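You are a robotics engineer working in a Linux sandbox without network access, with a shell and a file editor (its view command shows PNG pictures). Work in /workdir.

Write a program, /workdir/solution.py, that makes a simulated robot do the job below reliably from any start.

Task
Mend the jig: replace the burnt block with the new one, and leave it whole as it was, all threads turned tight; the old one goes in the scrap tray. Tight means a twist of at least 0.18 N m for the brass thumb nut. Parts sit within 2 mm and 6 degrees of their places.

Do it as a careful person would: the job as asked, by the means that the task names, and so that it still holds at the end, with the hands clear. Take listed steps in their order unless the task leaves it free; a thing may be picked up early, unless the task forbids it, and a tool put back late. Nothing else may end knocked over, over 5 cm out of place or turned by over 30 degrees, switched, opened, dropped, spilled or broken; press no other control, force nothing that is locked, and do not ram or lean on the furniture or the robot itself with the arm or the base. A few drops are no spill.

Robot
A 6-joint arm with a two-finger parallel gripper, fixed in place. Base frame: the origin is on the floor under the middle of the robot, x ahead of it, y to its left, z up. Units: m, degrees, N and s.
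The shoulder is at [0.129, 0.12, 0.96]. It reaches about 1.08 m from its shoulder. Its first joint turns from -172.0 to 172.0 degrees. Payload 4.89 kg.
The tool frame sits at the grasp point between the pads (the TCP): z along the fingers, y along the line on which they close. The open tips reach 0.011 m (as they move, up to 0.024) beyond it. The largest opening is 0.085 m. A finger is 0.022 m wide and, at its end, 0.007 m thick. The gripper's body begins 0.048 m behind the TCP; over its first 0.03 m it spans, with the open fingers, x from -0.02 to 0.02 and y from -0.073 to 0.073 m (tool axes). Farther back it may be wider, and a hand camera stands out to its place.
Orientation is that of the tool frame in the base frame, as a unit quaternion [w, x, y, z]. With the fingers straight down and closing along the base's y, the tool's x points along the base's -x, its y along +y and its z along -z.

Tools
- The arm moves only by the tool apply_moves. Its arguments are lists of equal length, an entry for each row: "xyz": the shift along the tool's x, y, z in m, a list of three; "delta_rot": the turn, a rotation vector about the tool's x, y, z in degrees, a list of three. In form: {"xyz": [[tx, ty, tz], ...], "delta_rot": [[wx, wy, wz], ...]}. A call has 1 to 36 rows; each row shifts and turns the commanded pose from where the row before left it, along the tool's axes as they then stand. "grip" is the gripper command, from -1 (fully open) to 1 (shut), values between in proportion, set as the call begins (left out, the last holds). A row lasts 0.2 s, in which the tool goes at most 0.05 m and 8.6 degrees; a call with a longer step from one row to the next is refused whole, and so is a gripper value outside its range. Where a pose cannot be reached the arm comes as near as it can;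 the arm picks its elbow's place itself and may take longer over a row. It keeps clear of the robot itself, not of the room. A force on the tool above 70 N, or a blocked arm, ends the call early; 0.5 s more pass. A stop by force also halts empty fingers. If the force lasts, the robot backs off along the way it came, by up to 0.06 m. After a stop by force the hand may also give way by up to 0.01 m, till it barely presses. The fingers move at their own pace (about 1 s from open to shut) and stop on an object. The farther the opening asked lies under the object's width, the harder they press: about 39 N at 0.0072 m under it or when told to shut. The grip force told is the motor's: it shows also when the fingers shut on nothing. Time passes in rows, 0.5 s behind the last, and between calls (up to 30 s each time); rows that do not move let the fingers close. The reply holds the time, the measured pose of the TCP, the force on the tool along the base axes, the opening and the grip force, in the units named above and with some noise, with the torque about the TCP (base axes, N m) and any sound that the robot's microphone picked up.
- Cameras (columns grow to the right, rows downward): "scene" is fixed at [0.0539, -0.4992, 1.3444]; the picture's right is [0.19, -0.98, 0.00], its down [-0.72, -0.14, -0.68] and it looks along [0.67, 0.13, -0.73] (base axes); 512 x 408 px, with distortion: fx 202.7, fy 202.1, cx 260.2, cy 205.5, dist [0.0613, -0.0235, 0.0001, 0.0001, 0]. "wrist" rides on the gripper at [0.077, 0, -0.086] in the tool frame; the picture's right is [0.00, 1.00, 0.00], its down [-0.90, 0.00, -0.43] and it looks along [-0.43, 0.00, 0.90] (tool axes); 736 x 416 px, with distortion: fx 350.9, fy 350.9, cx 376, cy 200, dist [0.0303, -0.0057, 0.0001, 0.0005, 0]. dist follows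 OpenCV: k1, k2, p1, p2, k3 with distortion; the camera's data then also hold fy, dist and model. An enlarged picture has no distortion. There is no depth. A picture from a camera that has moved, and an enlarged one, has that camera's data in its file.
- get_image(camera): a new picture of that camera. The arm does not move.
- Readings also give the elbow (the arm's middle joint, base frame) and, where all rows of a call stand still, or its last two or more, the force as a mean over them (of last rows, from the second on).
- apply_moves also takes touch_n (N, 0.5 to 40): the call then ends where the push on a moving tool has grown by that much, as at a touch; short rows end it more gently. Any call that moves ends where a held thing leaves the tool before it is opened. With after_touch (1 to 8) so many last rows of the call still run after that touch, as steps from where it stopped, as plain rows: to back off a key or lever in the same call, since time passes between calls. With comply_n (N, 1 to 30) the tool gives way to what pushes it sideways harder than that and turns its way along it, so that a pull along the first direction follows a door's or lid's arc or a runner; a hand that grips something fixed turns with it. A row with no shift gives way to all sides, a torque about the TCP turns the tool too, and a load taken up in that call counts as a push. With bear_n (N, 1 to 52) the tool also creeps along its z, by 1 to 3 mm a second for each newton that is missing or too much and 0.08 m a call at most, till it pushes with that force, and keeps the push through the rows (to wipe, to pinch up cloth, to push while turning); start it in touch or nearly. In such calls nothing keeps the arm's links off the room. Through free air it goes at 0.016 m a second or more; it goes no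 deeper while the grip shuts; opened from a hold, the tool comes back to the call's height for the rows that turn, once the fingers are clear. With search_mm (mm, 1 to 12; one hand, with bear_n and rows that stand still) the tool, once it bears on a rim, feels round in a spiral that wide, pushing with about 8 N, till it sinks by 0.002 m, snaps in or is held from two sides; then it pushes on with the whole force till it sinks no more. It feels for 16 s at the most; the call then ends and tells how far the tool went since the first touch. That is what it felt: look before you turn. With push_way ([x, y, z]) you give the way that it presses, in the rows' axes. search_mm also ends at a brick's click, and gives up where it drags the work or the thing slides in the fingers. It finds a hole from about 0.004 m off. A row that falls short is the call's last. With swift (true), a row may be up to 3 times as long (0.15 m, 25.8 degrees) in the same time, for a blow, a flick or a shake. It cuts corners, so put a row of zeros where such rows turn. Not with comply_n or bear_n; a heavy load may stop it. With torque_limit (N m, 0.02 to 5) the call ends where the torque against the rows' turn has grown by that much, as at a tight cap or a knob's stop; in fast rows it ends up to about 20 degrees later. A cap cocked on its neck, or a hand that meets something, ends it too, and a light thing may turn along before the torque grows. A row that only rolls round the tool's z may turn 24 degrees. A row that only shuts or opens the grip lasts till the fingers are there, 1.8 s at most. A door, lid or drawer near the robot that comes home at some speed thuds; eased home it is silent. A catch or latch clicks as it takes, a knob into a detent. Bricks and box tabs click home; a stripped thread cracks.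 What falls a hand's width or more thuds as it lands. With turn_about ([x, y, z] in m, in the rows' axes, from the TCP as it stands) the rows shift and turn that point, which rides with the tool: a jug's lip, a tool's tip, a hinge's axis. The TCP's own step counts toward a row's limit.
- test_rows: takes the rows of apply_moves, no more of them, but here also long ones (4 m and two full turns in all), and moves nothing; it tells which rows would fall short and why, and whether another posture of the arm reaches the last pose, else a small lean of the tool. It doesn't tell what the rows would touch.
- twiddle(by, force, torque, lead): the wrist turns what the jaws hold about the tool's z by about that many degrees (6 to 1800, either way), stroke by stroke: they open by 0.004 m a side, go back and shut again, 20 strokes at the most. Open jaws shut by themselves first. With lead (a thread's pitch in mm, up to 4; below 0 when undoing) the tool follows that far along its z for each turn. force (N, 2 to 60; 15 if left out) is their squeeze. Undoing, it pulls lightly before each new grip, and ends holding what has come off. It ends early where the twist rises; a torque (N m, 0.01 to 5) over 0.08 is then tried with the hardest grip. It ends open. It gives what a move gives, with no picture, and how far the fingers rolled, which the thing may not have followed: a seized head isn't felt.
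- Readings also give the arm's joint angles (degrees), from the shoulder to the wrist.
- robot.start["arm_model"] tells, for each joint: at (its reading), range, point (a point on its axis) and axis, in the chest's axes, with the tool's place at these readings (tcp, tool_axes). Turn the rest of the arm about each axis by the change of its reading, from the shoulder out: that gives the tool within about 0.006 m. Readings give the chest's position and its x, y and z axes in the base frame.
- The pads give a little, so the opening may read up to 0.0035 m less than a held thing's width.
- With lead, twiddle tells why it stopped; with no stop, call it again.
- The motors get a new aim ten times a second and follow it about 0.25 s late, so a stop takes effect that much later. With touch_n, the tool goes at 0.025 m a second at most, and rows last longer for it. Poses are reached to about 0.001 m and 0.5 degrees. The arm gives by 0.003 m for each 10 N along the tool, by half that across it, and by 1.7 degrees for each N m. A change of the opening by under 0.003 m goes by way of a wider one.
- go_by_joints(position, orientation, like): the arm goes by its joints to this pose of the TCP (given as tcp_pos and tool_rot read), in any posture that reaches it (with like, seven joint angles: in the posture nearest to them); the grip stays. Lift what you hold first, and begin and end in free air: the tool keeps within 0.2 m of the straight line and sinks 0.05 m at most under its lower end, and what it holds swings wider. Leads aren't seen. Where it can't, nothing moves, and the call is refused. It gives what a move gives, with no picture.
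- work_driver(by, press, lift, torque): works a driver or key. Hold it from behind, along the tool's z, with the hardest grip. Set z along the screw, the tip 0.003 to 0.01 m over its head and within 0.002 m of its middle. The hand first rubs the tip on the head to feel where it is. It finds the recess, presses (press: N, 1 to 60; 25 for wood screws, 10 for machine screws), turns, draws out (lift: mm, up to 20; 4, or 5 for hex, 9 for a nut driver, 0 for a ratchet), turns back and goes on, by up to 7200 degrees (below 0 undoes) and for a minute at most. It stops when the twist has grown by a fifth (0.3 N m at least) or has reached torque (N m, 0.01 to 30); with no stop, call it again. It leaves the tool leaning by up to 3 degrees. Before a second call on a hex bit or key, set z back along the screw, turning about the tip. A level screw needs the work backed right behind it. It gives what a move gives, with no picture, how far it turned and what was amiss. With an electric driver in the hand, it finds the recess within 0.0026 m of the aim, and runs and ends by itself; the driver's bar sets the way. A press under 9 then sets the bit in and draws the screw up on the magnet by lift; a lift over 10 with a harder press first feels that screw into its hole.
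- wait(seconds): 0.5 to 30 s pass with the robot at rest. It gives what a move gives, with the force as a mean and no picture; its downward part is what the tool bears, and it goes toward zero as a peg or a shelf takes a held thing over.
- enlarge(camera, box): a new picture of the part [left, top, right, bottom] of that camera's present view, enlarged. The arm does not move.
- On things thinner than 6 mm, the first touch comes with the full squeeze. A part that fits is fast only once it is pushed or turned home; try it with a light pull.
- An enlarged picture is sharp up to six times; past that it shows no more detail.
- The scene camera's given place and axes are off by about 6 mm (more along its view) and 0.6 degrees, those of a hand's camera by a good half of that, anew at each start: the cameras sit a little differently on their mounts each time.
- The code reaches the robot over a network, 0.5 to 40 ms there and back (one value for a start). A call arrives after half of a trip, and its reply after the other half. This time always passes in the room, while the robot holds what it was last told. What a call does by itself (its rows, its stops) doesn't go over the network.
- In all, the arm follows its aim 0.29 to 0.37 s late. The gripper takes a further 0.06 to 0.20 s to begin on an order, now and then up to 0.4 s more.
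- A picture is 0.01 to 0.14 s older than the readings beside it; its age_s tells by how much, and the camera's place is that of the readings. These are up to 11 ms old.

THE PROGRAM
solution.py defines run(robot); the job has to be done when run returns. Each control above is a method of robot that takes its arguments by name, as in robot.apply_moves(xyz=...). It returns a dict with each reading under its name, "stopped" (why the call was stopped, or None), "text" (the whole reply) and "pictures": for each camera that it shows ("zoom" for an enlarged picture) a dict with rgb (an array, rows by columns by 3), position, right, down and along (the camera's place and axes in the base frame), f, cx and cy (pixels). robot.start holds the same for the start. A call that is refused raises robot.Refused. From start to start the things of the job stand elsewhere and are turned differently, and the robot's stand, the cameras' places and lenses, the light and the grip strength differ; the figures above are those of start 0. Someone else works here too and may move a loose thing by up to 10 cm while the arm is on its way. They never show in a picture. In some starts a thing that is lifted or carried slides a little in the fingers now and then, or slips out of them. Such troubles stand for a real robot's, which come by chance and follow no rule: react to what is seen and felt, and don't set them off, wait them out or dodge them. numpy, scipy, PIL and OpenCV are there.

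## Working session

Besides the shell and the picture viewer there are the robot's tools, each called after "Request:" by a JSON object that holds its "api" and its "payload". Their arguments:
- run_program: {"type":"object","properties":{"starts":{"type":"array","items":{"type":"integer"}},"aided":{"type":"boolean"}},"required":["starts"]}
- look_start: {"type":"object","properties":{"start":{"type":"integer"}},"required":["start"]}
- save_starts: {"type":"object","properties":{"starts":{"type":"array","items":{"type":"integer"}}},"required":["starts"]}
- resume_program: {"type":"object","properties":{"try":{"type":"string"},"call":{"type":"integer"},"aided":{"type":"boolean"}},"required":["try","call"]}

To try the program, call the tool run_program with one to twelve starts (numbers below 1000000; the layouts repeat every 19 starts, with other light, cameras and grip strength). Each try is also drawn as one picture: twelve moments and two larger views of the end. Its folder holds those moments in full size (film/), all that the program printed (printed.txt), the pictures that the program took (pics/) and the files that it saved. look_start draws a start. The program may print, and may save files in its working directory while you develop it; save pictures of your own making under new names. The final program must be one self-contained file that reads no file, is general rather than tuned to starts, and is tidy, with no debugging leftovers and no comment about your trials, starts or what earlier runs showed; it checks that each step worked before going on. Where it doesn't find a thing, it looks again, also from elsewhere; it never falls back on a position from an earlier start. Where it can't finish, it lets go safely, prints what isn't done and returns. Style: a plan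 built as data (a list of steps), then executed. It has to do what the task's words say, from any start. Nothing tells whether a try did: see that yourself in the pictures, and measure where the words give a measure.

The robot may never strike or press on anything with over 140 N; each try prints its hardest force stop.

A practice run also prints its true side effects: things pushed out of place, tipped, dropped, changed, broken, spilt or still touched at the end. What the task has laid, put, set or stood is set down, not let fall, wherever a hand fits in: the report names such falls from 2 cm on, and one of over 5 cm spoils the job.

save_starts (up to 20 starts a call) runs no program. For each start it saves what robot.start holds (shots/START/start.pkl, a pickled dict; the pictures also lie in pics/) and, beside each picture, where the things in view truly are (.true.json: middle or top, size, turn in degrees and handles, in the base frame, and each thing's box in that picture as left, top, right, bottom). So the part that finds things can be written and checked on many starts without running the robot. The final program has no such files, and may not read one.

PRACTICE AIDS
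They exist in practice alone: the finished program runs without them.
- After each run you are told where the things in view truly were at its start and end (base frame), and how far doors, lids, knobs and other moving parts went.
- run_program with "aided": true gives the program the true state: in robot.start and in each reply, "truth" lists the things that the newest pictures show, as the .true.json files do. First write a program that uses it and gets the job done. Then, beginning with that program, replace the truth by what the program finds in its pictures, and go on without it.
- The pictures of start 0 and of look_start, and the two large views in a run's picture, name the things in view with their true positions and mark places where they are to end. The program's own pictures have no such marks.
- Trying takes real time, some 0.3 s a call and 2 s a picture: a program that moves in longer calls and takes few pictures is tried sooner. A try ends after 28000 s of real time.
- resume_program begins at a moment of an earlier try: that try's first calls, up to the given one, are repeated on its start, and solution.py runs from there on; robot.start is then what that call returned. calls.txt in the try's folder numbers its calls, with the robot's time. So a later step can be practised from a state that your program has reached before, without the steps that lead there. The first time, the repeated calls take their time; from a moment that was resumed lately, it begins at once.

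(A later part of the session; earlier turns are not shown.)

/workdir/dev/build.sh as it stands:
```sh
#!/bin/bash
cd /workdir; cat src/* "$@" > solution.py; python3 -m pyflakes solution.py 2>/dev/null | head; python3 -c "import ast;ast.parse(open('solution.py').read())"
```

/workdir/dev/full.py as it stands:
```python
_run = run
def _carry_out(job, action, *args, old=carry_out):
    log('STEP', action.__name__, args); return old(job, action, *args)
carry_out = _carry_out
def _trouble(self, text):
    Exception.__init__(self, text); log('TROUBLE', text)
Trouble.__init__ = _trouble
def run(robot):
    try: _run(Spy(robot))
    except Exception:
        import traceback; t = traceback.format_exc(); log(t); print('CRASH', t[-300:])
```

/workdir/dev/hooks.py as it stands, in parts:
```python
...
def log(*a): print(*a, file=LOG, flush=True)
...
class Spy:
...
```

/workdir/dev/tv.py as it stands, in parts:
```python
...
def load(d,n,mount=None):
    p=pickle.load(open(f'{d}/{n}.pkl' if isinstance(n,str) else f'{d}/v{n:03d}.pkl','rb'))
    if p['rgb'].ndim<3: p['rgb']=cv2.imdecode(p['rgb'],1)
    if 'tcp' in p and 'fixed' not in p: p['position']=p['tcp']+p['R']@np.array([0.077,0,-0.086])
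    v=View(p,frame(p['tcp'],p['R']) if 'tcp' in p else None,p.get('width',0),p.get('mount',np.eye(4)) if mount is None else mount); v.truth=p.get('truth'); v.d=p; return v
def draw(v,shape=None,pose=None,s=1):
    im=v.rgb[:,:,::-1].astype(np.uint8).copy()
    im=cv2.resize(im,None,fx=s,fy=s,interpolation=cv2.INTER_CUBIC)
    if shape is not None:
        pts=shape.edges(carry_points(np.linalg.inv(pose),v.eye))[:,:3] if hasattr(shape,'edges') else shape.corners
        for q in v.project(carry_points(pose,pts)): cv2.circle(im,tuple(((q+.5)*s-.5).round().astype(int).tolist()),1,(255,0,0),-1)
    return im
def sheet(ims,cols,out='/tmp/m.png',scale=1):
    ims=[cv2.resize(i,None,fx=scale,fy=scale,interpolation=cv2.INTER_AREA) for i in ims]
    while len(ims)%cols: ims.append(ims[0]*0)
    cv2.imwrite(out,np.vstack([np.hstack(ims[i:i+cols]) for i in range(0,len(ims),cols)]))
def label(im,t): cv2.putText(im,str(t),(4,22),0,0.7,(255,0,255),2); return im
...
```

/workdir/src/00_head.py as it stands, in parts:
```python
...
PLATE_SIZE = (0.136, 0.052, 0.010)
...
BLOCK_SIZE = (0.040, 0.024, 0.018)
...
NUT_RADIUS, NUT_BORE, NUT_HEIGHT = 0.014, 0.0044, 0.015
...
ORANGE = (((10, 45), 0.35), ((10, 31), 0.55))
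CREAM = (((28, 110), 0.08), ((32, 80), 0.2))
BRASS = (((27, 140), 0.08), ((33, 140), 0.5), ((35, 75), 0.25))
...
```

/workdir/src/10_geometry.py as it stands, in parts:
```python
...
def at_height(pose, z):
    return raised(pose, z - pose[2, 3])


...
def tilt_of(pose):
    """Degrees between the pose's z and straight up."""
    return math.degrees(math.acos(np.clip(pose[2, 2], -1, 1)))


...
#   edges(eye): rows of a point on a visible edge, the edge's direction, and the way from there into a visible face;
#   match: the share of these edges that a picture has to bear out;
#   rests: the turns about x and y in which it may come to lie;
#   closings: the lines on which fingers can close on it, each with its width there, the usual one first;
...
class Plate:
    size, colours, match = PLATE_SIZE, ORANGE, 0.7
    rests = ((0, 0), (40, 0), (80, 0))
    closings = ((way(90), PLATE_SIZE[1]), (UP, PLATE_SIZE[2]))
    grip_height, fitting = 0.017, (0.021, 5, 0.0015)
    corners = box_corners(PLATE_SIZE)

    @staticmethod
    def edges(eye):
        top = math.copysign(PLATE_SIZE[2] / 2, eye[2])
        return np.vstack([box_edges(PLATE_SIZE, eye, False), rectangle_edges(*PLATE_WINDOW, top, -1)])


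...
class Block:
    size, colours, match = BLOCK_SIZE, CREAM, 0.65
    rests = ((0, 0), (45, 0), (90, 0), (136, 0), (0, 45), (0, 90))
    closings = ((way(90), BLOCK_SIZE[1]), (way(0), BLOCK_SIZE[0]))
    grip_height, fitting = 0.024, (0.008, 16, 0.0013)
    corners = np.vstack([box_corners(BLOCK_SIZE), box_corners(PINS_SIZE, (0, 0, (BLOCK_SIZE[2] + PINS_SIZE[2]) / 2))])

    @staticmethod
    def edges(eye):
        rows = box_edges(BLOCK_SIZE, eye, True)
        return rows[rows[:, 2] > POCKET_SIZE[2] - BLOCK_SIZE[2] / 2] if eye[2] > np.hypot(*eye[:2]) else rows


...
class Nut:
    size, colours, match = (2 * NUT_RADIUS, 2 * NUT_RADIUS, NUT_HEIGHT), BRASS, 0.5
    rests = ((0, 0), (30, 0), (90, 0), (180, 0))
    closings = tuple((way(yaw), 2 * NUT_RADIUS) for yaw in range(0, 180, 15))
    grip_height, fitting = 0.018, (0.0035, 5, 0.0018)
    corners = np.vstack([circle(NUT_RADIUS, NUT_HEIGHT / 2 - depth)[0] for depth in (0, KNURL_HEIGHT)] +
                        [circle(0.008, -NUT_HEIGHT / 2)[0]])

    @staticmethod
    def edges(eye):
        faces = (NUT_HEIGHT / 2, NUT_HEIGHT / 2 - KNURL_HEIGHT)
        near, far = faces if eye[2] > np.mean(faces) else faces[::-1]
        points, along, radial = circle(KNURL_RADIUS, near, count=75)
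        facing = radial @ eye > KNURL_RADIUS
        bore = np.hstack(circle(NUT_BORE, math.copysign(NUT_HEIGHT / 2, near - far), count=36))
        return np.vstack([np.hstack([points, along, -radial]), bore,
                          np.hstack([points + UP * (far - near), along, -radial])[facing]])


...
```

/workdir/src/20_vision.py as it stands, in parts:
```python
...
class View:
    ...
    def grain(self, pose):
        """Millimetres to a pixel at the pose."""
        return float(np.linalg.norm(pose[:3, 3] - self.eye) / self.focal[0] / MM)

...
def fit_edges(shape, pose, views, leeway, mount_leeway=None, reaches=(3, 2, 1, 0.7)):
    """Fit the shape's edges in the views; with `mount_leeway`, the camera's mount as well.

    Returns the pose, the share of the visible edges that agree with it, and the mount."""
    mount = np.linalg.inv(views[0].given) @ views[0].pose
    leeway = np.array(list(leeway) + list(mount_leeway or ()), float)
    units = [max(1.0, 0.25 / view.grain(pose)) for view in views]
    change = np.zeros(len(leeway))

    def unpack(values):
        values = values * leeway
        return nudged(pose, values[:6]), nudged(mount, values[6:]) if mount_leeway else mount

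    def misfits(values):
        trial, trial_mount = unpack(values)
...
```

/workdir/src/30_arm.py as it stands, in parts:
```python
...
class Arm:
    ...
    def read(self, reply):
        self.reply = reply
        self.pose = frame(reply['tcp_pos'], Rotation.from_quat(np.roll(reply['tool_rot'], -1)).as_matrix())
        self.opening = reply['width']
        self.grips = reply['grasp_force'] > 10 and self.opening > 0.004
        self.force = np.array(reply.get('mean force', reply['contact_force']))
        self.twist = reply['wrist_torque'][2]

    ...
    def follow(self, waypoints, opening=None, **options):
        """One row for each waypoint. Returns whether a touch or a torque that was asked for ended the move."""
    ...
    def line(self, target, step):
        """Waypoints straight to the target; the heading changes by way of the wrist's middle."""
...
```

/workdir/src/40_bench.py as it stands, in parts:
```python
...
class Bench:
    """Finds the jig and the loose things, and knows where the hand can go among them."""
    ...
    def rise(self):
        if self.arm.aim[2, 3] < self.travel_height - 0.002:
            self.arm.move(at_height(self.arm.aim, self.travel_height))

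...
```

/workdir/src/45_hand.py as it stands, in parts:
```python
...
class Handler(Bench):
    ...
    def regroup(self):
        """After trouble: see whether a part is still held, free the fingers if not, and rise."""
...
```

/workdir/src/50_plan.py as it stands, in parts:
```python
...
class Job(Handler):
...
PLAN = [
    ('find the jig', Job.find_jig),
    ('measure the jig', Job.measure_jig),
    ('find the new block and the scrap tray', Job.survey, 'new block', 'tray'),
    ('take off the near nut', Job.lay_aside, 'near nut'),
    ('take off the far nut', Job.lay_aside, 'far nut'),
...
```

```bash
cd /workdir; python3 -c "
exec(open('dev/tv.py').read())
a='runs/023_start13';b='runs/023_start17'
def f(d,n): return cv2.resize(label(draw(load(d,n)),d[-2:]+':'+str(n)),(490,277),interpolation=cv2.INTER_AREA)
sheet([f(a,10),f(a,37),f(a,45),f(a,33),f(b,10),f(a,15),f(a,17),f(a,19),f(a,66)],3,scale=0.85)
"
```

```text
(no output)
```

View /tmp/m.png

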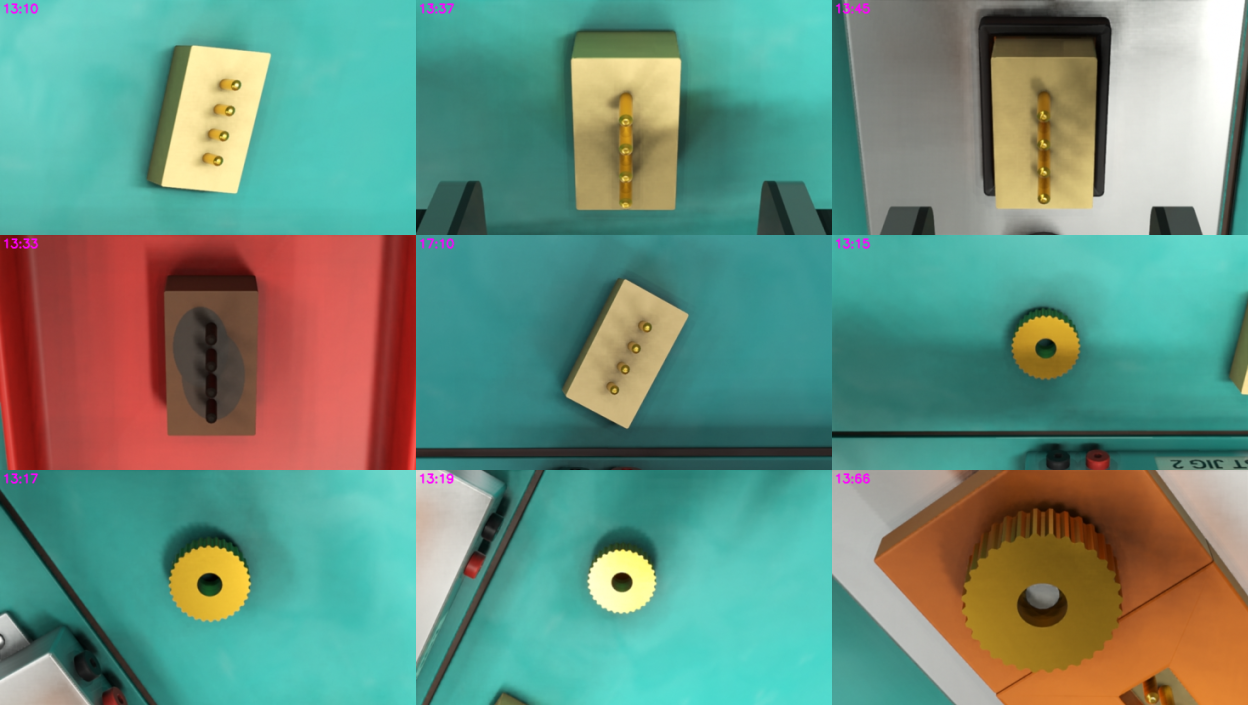

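```bash
cd /workdir; python3 - <<'E'
def sub(p, old, new):
    s=open(p).read(); assert old in s, (p, old); open(p,'w').write(s.replace(old,new))
g='src/10_geometry.py'
sub(g,"#   match: the share of these edges that a picture has to bear out;\n","#   match: the share of these edges that a picture has to bear out; roughness: how far they stray (mm);\n")
sub(g,"size, colours, match = PLATE_SIZE, ORANGE, 0.7","size, colours, match, roughness = PLATE_SIZE, ORANGE, 0.7, 0.25")
sub(g,"size, colours, match = BLOCK_SIZE, CREAM, 0.65","size, colours, match, roughness = BLOCK_SIZE, CREAM, 0.65, 0.25")
sub(g,"size, colours, match = (2 * NUT_RADIUS, 2 * NUT_RADIUS, NUT_HEIGHT), BRASS, 0.5","size, colours, match, roughness = (2 * NUT_RADIUS, 2 * NUT_RADIUS, NUT_HEIGHT), BRASS, 0.55, 0.42")
sub('src/20_vision.py',"max(1.0, 0.25 / view.grain(pose))","max(1.0, shape.roughness / view.grain(pose))")
E
cat > dev/drop.py <<'E'
def tr(job, part):
    key = {'plate': 'plate', 'new block': 'new block', 'burnt block': 'burnt'}.get(part.name, 'nut')
    T = [t for t in TRUTH[0] or [] if key in t['name']]
    if not T: return None
    t = min(T, key=lambda t: np.linalg.norm(np.array(t['centre']) - part.pose[:3, 3]))
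    return t
def _study(self, part, guess, old=Bench.study):
    r = old(self, part, guess); t = tr(self, part)
    log('STUDY', part.name, 'view', COUNT[0], r, 'guess', guess[:3, 3] * 1e3, 'got', part.pose[:3, 3] * 1e3, 'tilt %.0f' % tilt_of(part.pose), 'true', t and (t['centre'], t['tilt'], t['foot_top_z'])); return r
Bench.study = _study
def drop_run(robot, count):
    j = Job(Spy(robot)); a = j.arm
    for step in PLAN[:7]:
        if not carry_out(j, *step[1:]): print('FAILED', step[0]); return
    rng = np.random.default_rng(int(abs(j.jig[0, 3] * 1e7)) % 100000); res = []
    names = ['near nut', 'new block', 'plate', 'far nut', 'new block']; k0 = rng.integers(5)
    for k in range(count):
        part = j.parts[names[(k + k0) % 5]]
        if not carry_out(j, Job.pick_up, part): res.append(part.name + ' NOT PICKED'); break
        try:
            j.rise(); here = a.aim; there = at_height(part.home @ np.linalg.inv(part.grip), j.travel_height)
            way_ = a.line(there, 0.012); n = int(len(way_) * min(1, rng.uniform(0.35, 1.15)))
            if rng.random() < 0.5: a.follow(way_[:max(1, n)]); a.follow([a.aim], a.opening + 0.012)
            else:
                a.follow(way_); back = a.line(here, 0.035); m = rng.integers(0, max(1, len(back) - 2))
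                if m: a.follow(back[:m])
                a.follow(back[m:m + 3], a.opening + 0.012)
        except Trouble: pass
        log('DROP', k, part.name); t0 = a.reply['t']; n0 = COUNT[0]
        j.regroup()
        ok = carry_out(j, Job.pick_up, part) and carry_out(j, Job.lay_aside, part.name)
        res.append('%s %s %ds v%d' % (part.name[-5:], 'ok' if ok else 'FAIL', a.reply['t'] - t0, n0))
        if not ok: break
    log('RESULT', res)
def print(*a, p=print, **k):
    if k: p(*a, **k)
    elif 'CRASH' in a: p(*a)
def run(robot):
    try: drop_run(robot, 8)
    except Exception:
        import traceback; t = traceback.format_exc(); log(t); print('CRASH', t[-300:])
E
dev/build.sh dev/hooks.py dev/full.py dev/drop.py
```

```text
(no output)
```

Request:
{"api": "run_program", "payload": {"starts": [1,3,6,8,9,11], "aided": true}}

```text
start 1: the program ran to its end; ended at 1999 s after 1484 calls; force stops 0; side effects: none; picture: runs/024_start1/film.png
truly, at the start (base frame, m): orange clamp plate middle [0.7, -0.56, 0.797], turned 180.0 degrees; new block middle [0.678, -0.427, 0.765], turned -108.0 degrees; brass thumb nut middle [0.748, -0.56, 0.81], turned -180.0 degrees; brass thumb nut middle [0.652, -0.56, 0.81], turned -180.0 degrees; scrap tray top [0.402, -0.604, 0.754], turned -36.0 degrees; scrap tray middle [0.402, -0.604, 0.765], turned -36.0 degrees
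truly, at the end (base frame, m): orange clamp plate middle [0.459, -0.449, 0.755], turned 180.0 degrees; new block middle [0.546, -0.558, 0.765], turned 0.0 degrees; brass thumb nut middle [0.586, -0.661, 0.757], turned 113.0 degrees; burnt block middle [0.402, -0.606, 0.769], turned 143.0 degrees; scrap tray top [0.401, -0.606, 0.754], turned -37.0 degrees; scrap tray middle [0.401, -0.606, 0.765], turned -37.0 degrees

start 3: the program ran to its end; ended at 661 s after 424 calls; force stops 0; side effects: tj nut0 is still touched; picture: runs/024_start3/film.png
truly, at the start (base frame, m): orange clamp plate middle [0.785, 0.205, 0.797], turned -135.0 degrees; new block middle [0.893, 0.15, 0.765], turned 111.0 degrees; brass thumb nut middle [0.819, 0.239, 0.81], turned -135.0 degrees; brass thumb nut middle [0.751, 0.171, 0.81], turned -135.0 degrees; burnt block middle [0.785, 0.205, 0.789], turned -135.0 degrees; scrap tray top [0.614, 0.031, 0.754], turned 106.0 degrees; scrap tray middle [0.614, 0.031, 0.765], turned 106.0 degrees
truly, at the end (base frame, m): orange clamp plate middle [0.609, 0.197, 0.755], turned -135.0 degrees; new block middle [0.725, 0.069, 0.765], turned -135.0 degrees; brass thumb nut middle [0.84, 0.119, 0.801], turned -88.0 degrees; brass thumb nut middle [0.707, 0.286, 0.757], turned 143.0 degrees; scrap tray middle [0.614, 0.031, 0.765], turned 106.0 degrees; test jig leaflet middle [1.075, 0.384, 0.883], turned -140.0 degrees

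start 6: the program ran to its end; ended at 623 s after 422 calls; force stops 0; side effects: none; picture: runs/024_start6/film.png
truly, at the start (base frame, m): orange clamp plate middle [0.82, 0.24, 0.797], turned -135.0 degrees; new block middle [0.74, 0.107, 0.765], turned 51.0 degrees; brass thumb nut middle [0.854, 0.274, 0.81], turned -135.0 degrees; brass thumb nut middle [0.786, 0.206, 0.81], turned -135.0 degrees; scrap tray top [0.66, -0.016, 0.754], turned -99.0 degrees
truly, at the end (base frame, m): orange clamp plate middle [0.757, 0.303, 0.767], turned -130.0 degrees; new block middle [0.701, 0.147, 0.765], turned 45.0 degrees; brass thumb nut middle [0.848, 0.108, 0.757], turned 132.0 degrees; brass thumb nut middle [0.74, 0.317, 0.757], turned 135.0 degrees; burnt block middle [0.66, -0.015, 0.769], turned -99.0 degrees; scrap tray top [0.66, -0.016, 0.754], turned -99.0 degrees; scrap tray middle [0.66, -0.016, 0.765], turned -99.0 degrees; test jig leaflet middle [1.141, 0.451, 0.883], turned -130.0 degrees

start 8: the program ran to its end; ended at 1252 s after 833 calls; force stops 0; side effects: tj nut0 on the floor; picture: runs/024_start8/film.png
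truly, at the start (base frame, m): orange clamp plate middle [0.65, -0.51, 0.797], turned 180.0 degrees; new block middle [0.519, -0.374, 0.765], turned 96.0 degrees; brass thumb nut middle [0.698, -0.51, 0.81], turned -180.0 degrees; brass thumb nut middle [0.602, -0.51, 0.81], turned -180.0 degrees; burnt block middle [0.65, -0.51, 0.789], turned 180.0 degrees; scrap tray top [0.472, -0.591, 0.754], turned 103.0 degrees; scrap tray middle [0.472, -0.591, 0.765], turned 103.0 degrees
truly, at the end (base frame, m): orange clamp plate middle [0.344, -0.452, 0.755], turned 180.0 degrees; new block middle [0.496, -0.459, 0.765], turned 178.0 degrees; brass thumb nut middle [0.573, -0.42, 0.757], turned 169.0 degrees; burnt block middle [0.473, -0.593, 0.769], turned 103.0 degrees; scrap tray top [0.472, -0.591, 0.754], turned 103.0 degrees; scrap tray middle [0.472, -0.591, 0.765], turned 103.0 degrees

start 9: the program ran to its end; ended at 1098 s after 742 calls; force stops 0; side effects: none; picture: runs/024_start9/film.png
truly, at the start (base frame, m): orange clamp plate middle [0.6, -0.56, 0.797], turned 180.0 degrees; new block middle [0.604, -0.68, 0.765], turned 76.0 degrees; brass thumb nut middle [0.648, -0.56, 0.81], turned -180.0 degrees; brass thumb nut middle [0.552, -0.56, 0.81], turned -180.0 degrees; burnt block middle [0.6, -0.56, 0.789], turned 180.0 degrees; scrap tray top [0.303, -0.649, 0.754], turned 154.0 degrees; scrap tray middle [0.303, -0.649, 0.765], turned 154.0 degrees
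truly, at the end (base frame, m): orange clamp plate middle [0.354, -0.489, 0.755], turned -180.0 degrees; new block middle [0.474, -0.654, 0.765], turned 0.0 degrees; brass thumb nut middle [0.501, -0.457, 0.757], turned -2.0 degrees; brass thumb nut middle [0.594, -0.455, 0.757], turned -167.0 degrees; burnt block middle [0.304, -0.65, 0.769], turned 154.0 degrees; scrap tray top [0.303, -0.649, 0.754], turned 154.0 degrees; scrap tray middle [0.303, -0.649, 0.765], turned 154.0 degrees

start 11: the program ran to its end; ended at 599 s after 366 calls; force stops 0; side effects: none; picture: runs/024_start11/film.png
truly, at the start (base frame, m): orange clamp plate middle [0.75, -0.51, 0.797], turned 180.0 degrees; new block middle [0.614, -0.46, 0.765], turned -81.0 degrees; brass thumb nut middle [0.798, -0.51, 0.81], turned -180.0 degrees; brass thumb nut middle [0.702, -0.51, 0.81], turned -180.0 degrees; burnt block middle [0.75, -0.51, 0.789], turned 180.0 degrees; scrap tray top [0.481, -0.563, 0.754], turned -159.0 degrees; scrap tray middle [0.481, -0.563, 0.765], turned -159.0 degrees
truly, at the end (base frame, m): orange clamp plate middle [0.48, -0.404, 0.755], turned -180.0 degrees; new block middle [0.785, -0.537, 0.792], turned -46.0 degrees; brass thumb nut middle [0.651, -0.62, 0.757], turned 95.0 degrees; burnt block middle [0.482, -0.561, 0.769], turned -159.0 degrees; scrap tray top [0.481, -0.563, 0.754], turned -159.0 degrees; scrap tray middle [0.481, -0.563, 0.765], turned -159.0 degrees; test jig leaflet middle [1.091, -0.598, 0.883], turned 180.0 degrees
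```

```bash
cd /workdir; cat > dev/sum.sh <<'E'
#!/bin/bash
for d in "$@"; do echo "== $d"; grep -E "^(DROP|STUDY|TROUBLE|RESULT|Traceback)" $d/log.txt | sed -E 's/guess \[[^]]*\] //; s/ +/ /g; s/\.[0-9][0-9]? / /g' | cut -c1-${W:-170}; done
E
chmod +x dev/sum.sh; grep -h RESULT runs/024*/log.txt; dev/sum.sh runs/024_start3 runs/024_start6 runs/024_start11 | head -80
```

```text
RESULT ['r nut ok 136s v30', 'block ok 45s v64', 'plate ok 43s v82', 'r nut ok 584s v100', 'block ok 49s v279', 'near nut NOT PICKED']
RESULT ['block FAIL 290s v30']
RESULT ['block ok 147s v36', 'plate ok 42s v72', 'r nut FAIL 92s v90']
RESULT ['block ok 49s v30', 'plate FAIL 244s v48']
RESULT ['block ok 142s v33', 'plate ok 43s v66', 'r nut ok 252s v84', 'block ok 62s v140', 'r nut ok 53s v163', 'block ok 50s v182', 'plate ok 67s v200', 'r nut ok 106s v224']
RESULT ['r nut ok 53s v30', 'block ok 54s v49', 'r nut ok 144s v78', 'block ok 46s v115', 'plate ok 45s v133', 'r nut ok 131s v151', 'block ok 54s v185', 'r nut ok 51s v204']
== runs/024_start3
DROP 0 new block
STUDY new block view 43 True got [770 242 787.68] tilt 136 true ([0.77, 0.246, 0.785], 135, [0.766, 0.804])
STUDY new block view 52 True got [723 70 760.34] tilt 91 true ([0.718, 0.072, 0.762], 90, [0.75, 0.774])
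STUDY new block view 61 True got [724 69 758.93] tilt 0 true ([0.725, 0.069, 0.765], 0, [0.75, 0.779])
DROP 1 plate
STUDY plate view 79 True got [672 294 761.93] tilt 19 true ([0.673, 0.295, 0.763], 19, [0.75, 0.776])
DROP 2 far nut
STUDY far nut view 97 True got [826 155 756.17] tilt 176 true ([0.826, 0.155, 0.757], 180, [0.75, 0.765])
TROUBLE the place for the far nut is not level and clear
TROUBLE the place for the far nut is not level and clear
TROUBLE the place for the far nut is not level and clear
TROUBLE the place for the far nut is not level and clear
TROUBLE the place for the far nut is not level and clear
TROUBLE the place for the far nut is not level and clear
TROUBLE the place for the far nut is not level and clear
TROUBLE the place for the far nut is not level and clear
RESULT ['block ok 147s v36', 'plate ok 42s v72', 'r nut FAIL 92s v90']
== runs/024_start6
DROP 0 new block
STUDY new block view 37 True got [778 166 783 ] tilt 1 true ([0.778, 0.167, 0.789], 0, [0.774, 0.803])
DROP 1 plate
STUDY plate view 55 True got [756 303 766.36] tilt 28 true ([0.757, 0.303, 0.767], 152, [0.75, 0.783])
TROUBLE the fingers met something on their way to the plate
STUDY plate view 64 True got [756 303 766.67] tilt 28 true ([0.757, 0.303, 0.767], 152, [0.75, 0.783])
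TROUBLE the fingers met something on their way to the plate
STUDY plate view 73 True got [756 303 766.47] tilt 28 true ([0.757, 0.303, 0.767], 152, [0.75, 0.783])
TROUBLE the fingers met something on their way to the plate
STUDY plate view 82 True got [756 303 766 ] tilt 28 true ([0.757, 0.303, 0.767], 152, [0.75, 0.783])
TROUBLE the fingers met something on their way to the plate
STUDY plate view 91 True got [756 303 766.43] tilt 28 true ([0.757, 0.303, 0.767], 152, [0.75, 0.783])
TROUBLE the fingers met something on their way to the plate
STUDY plate view 100 True got [756 303 766.48] tilt 28 true ([0.757, 0.303, 0.767], 152, [0.75, 0.783])
TROUBLE the fingers met something on their way to the plate
STUDY plate view 109 True got [756 303 766 ] tilt 28 true ([0.757, 0.303, 0.767], 152, [0.75, 0.783])
TROUBLE the fingers met something on their way to the plate
STUDY plate view 118 True got [756 303 766.61] tilt 28 true ([0.757, 0.303, 0.767], 152, [0.75, 0.783])
TROUBLE the fingers met something on their way to the plate
RESULT ['block ok 49s v30', 'plate FAIL 244s v48']
== runs/024_start11
DROP 0 new block
STUDY new block view 37 True got [ 783 -536 785.77] tilt 10 true ([0.785, -0.537, 0.792], 11, [0.774, 0.81])
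TROUBLE the fingers met something on their way to the new block
STUDY new block view 46 True got [ 783 -536 785.43] tilt 10 true ([0.785, -0.537, 0.792], 11, [0.774, 0.81])
TROUBLE the fingers met something on their way to the new block
STUDY new block view 55 True got [ 783 -535 785.92] tilt 10 true ([0.785, -0.537, 0.792], 11, [0.774, 0.81])
TROUBLE the fingers met something on their way to the new block
STUDY new block view 64 True got [ 783 -536 785.66] tilt 10 true ([0.785, -0.537, 0.792], 11, [0.774, 0.81])
TROUBLE the fingers met something on their way to the new block
STUDY new block view 73 True got [ 783 -536. 785.49] tilt 10 true ([0.785, -0.537, 0.792], 11, [0.774, 0.81])
TROUBLE the fingers met something on their way to the new block
STUDY new block view 82 True got [ 783 -535 785.77] tilt 10 true ([0.785, -0.537, 0.792], 11, [0.774, 0.81])
TROUBLE the fingers met something on their way to the new block
STUDY new block view 91 True got [ 783 -535 785.86] tilt 10 true ([0.785, -0.537, 0.792], 11, [0.774, 0.81])
TROUBLE the fingers met something on their way to the new block
STUDY new block view 100 True got [ 783 -535 785.96] tilt 10 true ([0.785, -0.537, 0.792], 11, [0.774, 0.81])
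TROUBLE the fingers met something on their way to the new block
RESULT ['block FAIL 290s v30']
```

```bash
cd /workdir; f(){ grep -B$3 -m$2 "^TROUBLE $4" $1/log.txt | grep -vE "   view|edges" | tail -n $5 | cut -c1-210; }; f runs/024_start3 1 12 "the place" 7; echo; f runs/024_start6 2 6 "the fingers met" 9; echo;  f runs/024_start11 2 6 "the fingers met" 9; python3 -c "
exec(open('dev/tv.py').read())
def f(s,n): return label(draw(load('runs/024_start%d'%s,n)),str(s)+':'+str(n))
sheet([f(6,53),f(6,56),f(11,35),f(11,38)],2,scale=0.75)
"
```

```text
384 t609 grasp.set_opening.follow r1 p[825.4 153.2 776.7] h-49.5 l[ 3.  -0.1] F[-0.1  0.1  0.4] T[-0.04  0.    0.  ] w26.7 g40 
385 t611 grasp.feel.follow r8 p[826.1 153.2 804.7] h-49.5 l[ 3.  -0.1] F[-0.2  0.  -0.4] T[ 0.02  0.04 -0.01] w26.7 g40 
386 t612 rise.move.follow r2 p[826.3 153.4 867.3] h-49.5 l[ 3.  -0.1] F[-0.4  0.2 -0.1] T[-0.01  0.01 -0.02] w26.7 g40 
387 t616 go.move.follow r24 p[820.5 110.9 866.3] h-156.5 l[ 1.4 33.3] F[-0.9  0.  -1. ] T[0.02 0.04 0.01] w26.7 g40 out of reach, approached as far as the arm can: row 15 (row 15: joint 3 at its end (1 is at th
388 t617 go.move.follow r2 p[823.5 112.3 854.9] h-156.4 l[ 1.4 33.2] F[ 0.3  0.1 -0.5] T[0.01 0.02 0.  ] w26.7 g40 out of reach, approached as far as the arm can: row 1 (row 1: joint 3 at its end (1 is at the s
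389 t620 put.feel.follow r16 p[828.4 115.2 833.7] h-156.3 l[ 1.2 32.7] F[-0.3  1.   0. ] T[-0.02  0.   -0.04] w26.7 g40 out of reach, approached as far as the arm can: row 12 (row 12: joint 3 at its end (1 is a
TROUBLE the place for the far nut is not level and clear

243 t406 grasp.look.rest r0 p[783.2 286.9 824.1] h-136.4 l[-29.1 -22.8] F[0.1 0.2 0. ] T[ 0.01 -0.01  0.03] w80.9 g0 
246 t407 grasp.move.follow r1 p[783.5 291.  819. ] h-136.4 l[-29.1 -22.8] F[ 0.6 -0.6  0.5] T[-0.02 -0.03 -0.01] w60.6 g0 
247 t409 grasp.feel.follow r7 p[782.5 297.9 809.9] h-136.4 l[-28.9 -22.9] F[-1.   0.1  0.5] T[ 0.   -0.01  0.02] w60.5 g0 stopped in row 5: TOUCH
TROUBLE the fingers met something on their way to the plate
--
268 t436 grasp.look.rest r0 p[795.1 300.5 822.4] h-133.3 l[-28.8 -10.9] F[-0.1  0.1  0.1] T[0.02 0.02 0.02] w80.5 g0 
271 t438 grasp.move.follow r1 p[792.9 302.5 816.5] h-133.3 l[-28.8 -10.9] F[-0.3 -0.1  0.1] T[ 0.    0.01 -0.01] w60.3 g0 
272 t440 grasp.feel.follow r8 p[790.  307.9 808.8] h-133.2 l[-28.4 -11. ] F[-1.1  0.5  0.8] T[ 0.01 -0.04  0.  ] w59.8 g0 stopped in row 6: TOUCH
TROUBLE the fingers met something on their way to the plate

187 t342 grasp.look.rest r0 p[ 779.9 -532.6  850.6] h-226.2 l[0.3 0.2] F[ 0.1 -0.1 -0.2] T[-0.03 -0.03  0.  ] w52.1 g0 
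190 t343 grasp.move.follow r1 p[ 780.8 -531.6  843.2] h-226.0 l[0.4 0.3] F[ 0.  -0.3 -0.7] T[-0.02 -0.05  0.02] w32.0 g0 
191 t345 grasp.feel.follow r8 p[ 779.5 -531.9  830.8] h-226.1 l[0.3 0.4] F[ 0.6 -0.3  0.5] T[ 0.02 -0.02  0.01] w32.0 g1 stopped in row 7: TOUCH
TROUBLE the fingers met something on their way to the new block
--
212 t380 grasp.look.rest r0 p[ 770.3 -523.   848.3] h-226.1 l[  0.1 -11.9] F[ 0.2 -0.  -0.1] T[0.01 0.02 0.02] w52.1 g0 
215 t382 grasp.move.follow r1 p[ 771.6 -523.5  840.9] h-226.1 l[  0.1 -11.9] F[-0.7  0.  -0.1] T[0.01 0.   0.03] w32.0 g0 
216 t383 grasp.feel.follow r8 p[ 772.9 -524.4  830.1] h-226.1 l[ -0.1 -11.9] F[0.  1.  0.5] T[ 0.03 -0.01  0.  ] w32.0 g0 stopped in row 6: TOUCH
TROUBLE the fingers met something on their way to the new block
```

View /tmp/m.png

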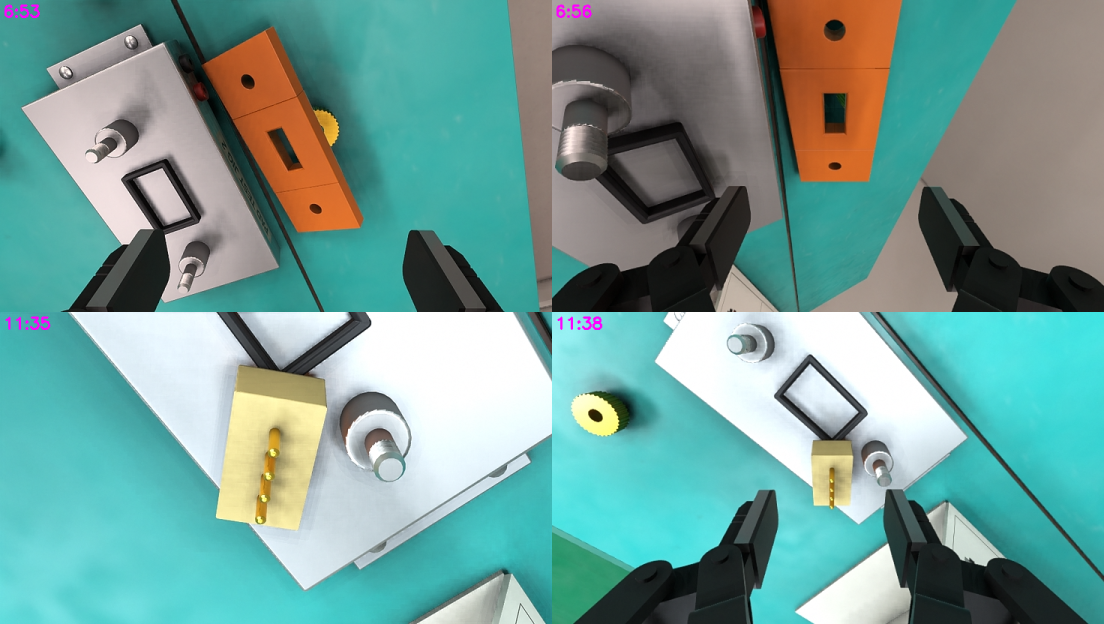

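```bash
cd /workdir; wc -l src/*; cat src/00_head.py src/10_geometry.py
```

```text
   48 src/00_head.py
  223 src/10_geometry.py
  235 src/20_vision.py
  114 src/30_arm.py
  253 src/40_bench.py
  157 src/45_hand.py
  198 src/50_plan.py
 1228 total
"""Mend the test jig: swap its burnt contact block for the new one and clamp it again.

The hand's camera measures the jig, its own mount and every part. The steps are listed in PLAN at the end;
each one checks its result, and is begun again from what is then seen if it meets with trouble.
Lengths are in metres and angles in degrees. Poses are 4 x 4 matrices in the base frame.
"""
import itertools
import math

import cv2
import numpy as np
from scipy.optimize import least_squares
from scipy.spatial.transform import Rotation

MM = 0.001

# The things' sizes.
PLATE_SIZE = (0.136, 0.052, 0.010)
PLATE_WINDOW = (0.030, 0.012)
BLOCK_SIZE = (0.040, 0.024, 0.018)
PINS_SIZE = (0.024, 0.003, 0.0115)
TRAY_SIZE, TRAY_FLOOR = (0.130, 0.110, 0.030), 0.004
BASE_SIZE, POCKET_SIZE = (0.160, 0.100, 0.024), (0.050, 0.034, 0.007)
NUT_RADIUS, NUT_BORE, NUT_HEIGHT = 0.014, 0.0044, 0.015
KNURL_RADIUS, KNURL_HEIGHT = 0.0136, 0.0105
STUD_OFFSET, THREAD_PITCH, THREAD_LENGTH = 0.048, 0.00125, 0.0075
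POST_SIZE, STUD_SIZE = (0.016, 0.016, 0.018), (0.008, 0.008, 0.039)
PLATE_LEVEL = BASE_SIZE[2] + BLOCK_SIZE[2] + PLATE_SIZE[2] / 2  # the clamped plate's middle over the bench
USUAL_BENCH_HEIGHT = 0.75  # a first guess, until the jig is measured

# The robot.
FULL_OPENING = 0.085
TIP_OPENINGS = (0.028, 0.036, 0.052, 0.060, 0.085)
TIP_REACHES = (0.0237, 0.0232, 0.0203, 0.0188, 0.0109)
MOST_ROWS = 36
HAND_LENGTH, WRIST_REACH = 0.24, 0.91
LEANS = (-25.0, 55.0)  # about the line on which the fingers close; the camera limits the first

# Colours as (hue range, least saturation). Each thing has a wide range first, then narrower ones.
ORANGE = (((10, 45), 0.35), ((10, 31), 0.55))
CREAM = (((28, 110), 0.08), ((32, 80), 0.2))
BRASS = (((27, 140), 0.08), ((33, 140), 0.5), ((35, 75), 0.25))
BROWN = (((6, 60), 0.12), ((10, 45), 0.3))
RED = (((-25, 11), 0.3),)
WARM = ((12, 75), 0.45)
TURQUOISE = ((150, 200), 0.3)


# ---------------------------------------------------------------- geometry

UP = np.array([0.0, 0.0, 1.0])


def frame(position, rotation=np.eye(3)):
    pose = np.eye(4)
    pose[:3, :3], pose[:3, 3] = rotation, position
    return pose


def turn(axis, degrees):
    return Rotation.from_euler(axis, degrees, degrees=True).as_matrix()


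def level(position, yaw):
    return frame(position, turn('z', yaw))


def raised(pose, height):
    return frame(UP * height) @ pose


def at_height(pose, z):
    return raised(pose, z - pose[2, 3])


def carry_points(pose, points):
    return np.asarray(points, float) @ pose[:3, :3].T + pose[:3, 3]


def nudged(pose, change):
    """The pose shifted (mm) and turned (degrees) along its own axes."""
    return pose @ frame(change[:3] * MM, Rotation.from_rotvec(change[3:], degrees=True).as_matrix())


def yaw_of(rotation):
    return math.degrees(math.atan2(rotation[1, 0], rotation[0, 0]))


def tilt_of(pose):
    """Degrees between the pose's z and straight up."""
    return math.degrees(math.acos(np.clip(pose[2, 2], -1, 1)))


def nearest_angle(angle, to, period=360.0):
    return to + (angle - to + period / 2) % period - period / 2


def way(yaw):
    return turn('z', yaw)[:, 0]


def fingers_down(heading, lean=(0.0, 0.0)):
    """Tool rotation with the camera's side towards the heading, leaning about the tool's x and y.

    A lean below 0 about y lowers the camera."""
    return turn('z', heading) @ turn('x', 180) @ Rotation.from_rotvec([*lean, 0], degrees=True).as_matrix()


def heading_and_lean(rotation):
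    x, y, z, w = Rotation.from_matrix(turn('x', 180) @ rotation).as_quat()
    heading = -2 * math.degrees(math.atan2(z, w))
    return heading, Rotation.from_matrix(fingers_down(heading).T @ rotation).as_rotvec(degrees=True)[:2]


def tip_reach(opening):
    """How far the finger tips lie beyond the TCP."""
    return float(np.interp(opening, TIP_OPENINGS, TIP_REACHES))


def righting_lean(grip):
    """The lean that stands a part, held in this pose, as nearly upright as the hand allows."""
    x, y, z = grip[:3, 2]
    if abs(y) > 0.7:
        return -math.copysign(30, y), 0.0
    return np.clip(-math.degrees(math.asin(y)), -30, 30), np.clip(math.degrees(math.atan2(x, -z)), *LEANS)


def hand_points(opening):
    """Points that fill the fingers, the gripper, the camera and the wrist, in the tool's frame."""
    inner, tip = opening / 2, tip_reach(opening)
    spans = (((-0.012, 0.012), (inner, inner + 0.009), (tip - 0.02, tip)),
             ((-0.012, 0.012), (inner, inner + 0.013), (tip - 0.035, tip - 0.02)),
             ((-0.016, 0.016), (inner, inner + 0.03), (-0.048, tip - 0.035)),
             ((-0.02, 0.02), (0, 0.073), (-0.078, -0.048)),
             ((-0.04, 0.1), (0, 0.04), (-0.13, -0.072)),
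             ((-0.06, 0.06), (0, 0.06), (-0.3, -0.13)))
    half = np.vstack([list(itertools.product(*(np.linspace(*ends, 6) for ends in span))) for span in spans])
    return np.vstack([half, half * (1, -1, 1)])


def clearance(points, boxes):
    """The least gap between the points and the boxes, given as (pose, size); below 0 if a point lies inside one."""
    return min((np.abs(carry_points(np.linalg.inv(pose), points)) - np.array(size) / 2).max(1).min()
               for pose, size in boxes)


def apart(a, b):
    """The level distance between two poses."""
    return float(np.linalg.norm(a[:2, 3] - b[:2, 3]))


def turned_apart(a, b):
    return math.degrees(Rotation.from_matrix(a[:3, :3].T @ b[:3, :3]).magnitude())


# ---------------------------------------------------------------- shapes
# A shape has
#   corners: points whose hull is its outline;
#   edges(eye): rows of a point on a visible edge, the edge's direction, and the way from there into a visible face;
#   match: the share of these edges that a picture has to bear out; roughness: how far they stray (mm);
#   rests: the turns about x and y in which it may come to lie;
#   closings: the lines on which fingers can close on it, each with its width there, the usual one first;
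#   grip_height: how far over its middle the TCP stands when it is held;
#   fitting: the length over which it is guided into its place, the push for that, and the gap that may be left.

def box_corners(size, centre=(0, 0, 0)):
    return np.array(list(itertools.product((-0.5, 0.5), repeat=3))) * size + centre


def circle(radius, z, x=0.0, count=36):
    angle = np.arange(count) * 2 * np.pi / count
    radial = np.c_[np.cos(angle), np.sin(angle), np.zeros(count)]
    return radial * radius + (x, 0, z), np.cross(UP, radial), radial


def line_edge(start, end, inward, spacing=0.002):
    start, end = np.array(start, float), np.array(end, float)
    length = np.linalg.norm(end - start)
    share = np.linspace(0.0015, length - 0.0015, max(3, int(length / spacing))) / length
    return np.hstack([start + share[:, None] * (end - start),
                      np.tile(np.r_[(end - start) / length, inward], (len(share), 1))])


def box_edges(size, eye, creases):
    half, axes, rows = np.array(size) / 2, np.eye(3), []
    for a, b in itertools.combinations(range(3), 2):
        run = axes[3 - a - b] * half
        for sa, sb in itertools.product((-1, 1), repeat=2):
            seen_a, seen_b = sa * eye[a] > half[a], sb * eye[b] > half[b]
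            if seen_a != seen_b or (seen_a and creases):
                middle = (sa * axes[a] + sb * axes[b]) * half
                rows.append(line_edge(middle - run, middle + run, -sb * axes[b] if seen_a else -sa * axes[a]))
    return np.vstack(rows)


def rectangle_edges(length, width, z, inward):
    """The rim of a level rectangle; the part's face lies inside it (1) or around it (-1)."""
    x, y = length / 2, width / 2
    return np.vstack([line_edge((-x, s * y, z), (x, s * y, z), (0, -s * inward, 0)) for s in (-1, 1)] +
                     [line_edge((s * x, -y, z), (s * x, y, z), (-s * inward, 0, 0)) for s in (-1, 1)])


class Plate:
    size, colours, match, roughness = PLATE_SIZE, ORANGE, 0.7, 0.25
    rests = ((0, 0), (40, 0), (80, 0))
    closings = ((way(90), PLATE_SIZE[1]), (UP, PLATE_SIZE[2]))
    grip_height, fitting = 0.017, (0.021, 5, 0.0015)
    corners = box_corners(PLATE_SIZE)

    @staticmethod
    def edges(eye):
        top = math.copysign(PLATE_SIZE[2] / 2, eye[2])
        return np.vstack([box_edges(PLATE_SIZE, eye, False), rectangle_edges(*PLATE_WINDOW, top, -1)])


class ClampedPlate(Plate):
    corners = np.vstack([Plate.corners] + [circle(NUT_RADIUS, PLATE_SIZE[2] / 2 + NUT_HEIGHT, side * STUD_OFFSET)[0]
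                                           for side in (-1, 1)])

    @staticmethod
    def edges(eye):
        rows = Plate.edges(eye)
        for side, height in itertools.product((-1, 1), np.linspace(0, NUT_HEIGHT, 5) + PLATE_SIZE[2] / 2):
            share = (height - rows[:, 2:3]) / (eye[2] - rows[:, 2:3])
            crossing = rows[:, :2] + share * (eye[:2] - rows[:, :2])
            rows = rows[np.linalg.norm(crossing - (side * STUD_OFFSET, 0), axis=1) > NUT_RADIUS + 0.002]
        return rows


class Block:
    size, colours, match, roughness = BLOCK_SIZE, CREAM, 0.65, 0.25
    rests = ((0, 0), (45, 0), (90, 0), (136, 0), (0, 45), (0, 90))
    closings = ((way(90), BLOCK_SIZE[1]), (way(0), BLOCK_SIZE[0]))
    grip_height, fitting = 0.024, (0.008, 16, 0.0013)
    corners = np.vstack([box_corners(BLOCK_SIZE), box_corners(PINS_SIZE, (0, 0, (BLOCK_SIZE[2] + PINS_SIZE[2]) / 2))])

    @staticmethod
    def edges(eye):
        rows = box_edges(BLOCK_SIZE, eye, True)
        return rows[rows[:, 2] > POCKET_SIZE[2] - BLOCK_SIZE[2] / 2] if eye[2] > np.hypot(*eye[:2]) else rows


class BurntBlock(Block):
    colours = BROWN


class Nut:
    size, colours, match, roughness = (2 * NUT_RADIUS, 2 * NUT_RADIUS, NUT_HEIGHT), BRASS, 0.55, 0.42
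    rests = ((0, 0), (30, 0), (90, 0), (180, 0))
    closings = tuple((way(yaw), 2 * NUT_RADIUS) for yaw in range(0, 180, 15))
    grip_height, fitting = 0.018, (0.0035, 5, 0.0018)
    corners = np.vstack([circle(NUT_RADIUS, NUT_HEIGHT / 2 - depth)[0] for depth in (0, KNURL_HEIGHT)] +
                        [circle(0.008, -NUT_HEIGHT / 2)[0]])

    @staticmethod
    def edges(eye):
        faces = (NUT_HEIGHT / 2, NUT_HEIGHT / 2 - KNURL_HEIGHT)
        near, far = faces if eye[2] > np.mean(faces) else faces[::-1]
        points, along, radial = circle(KNURL_RADIUS, near, count=75)
        facing = radial @ eye > KNURL_RADIUS
        bore = np.hstack(circle(NUT_BORE, math.copysign(NUT_HEIGHT / 2, near - far), count=36))
        return np.vstack([np.hstack([points, along, -radial]), bore,
                          np.hstack([points + UP * (far - near), along, -radial])[facing]])


class Tray:
    size, colours = TRAY_SIZE, RED
    corners = np.vstack([box_corners((TRAY_SIZE[0] - a, TRAY_SIZE[1] - b, 0), (0, 0, TRAY_SIZE[2] / 2))
                         for a, b in ((0.008, 0), (0, 0.008))] + [box_corners(np.array(TRAY_SIZE) - (0.014, 0.014, 0))])
```

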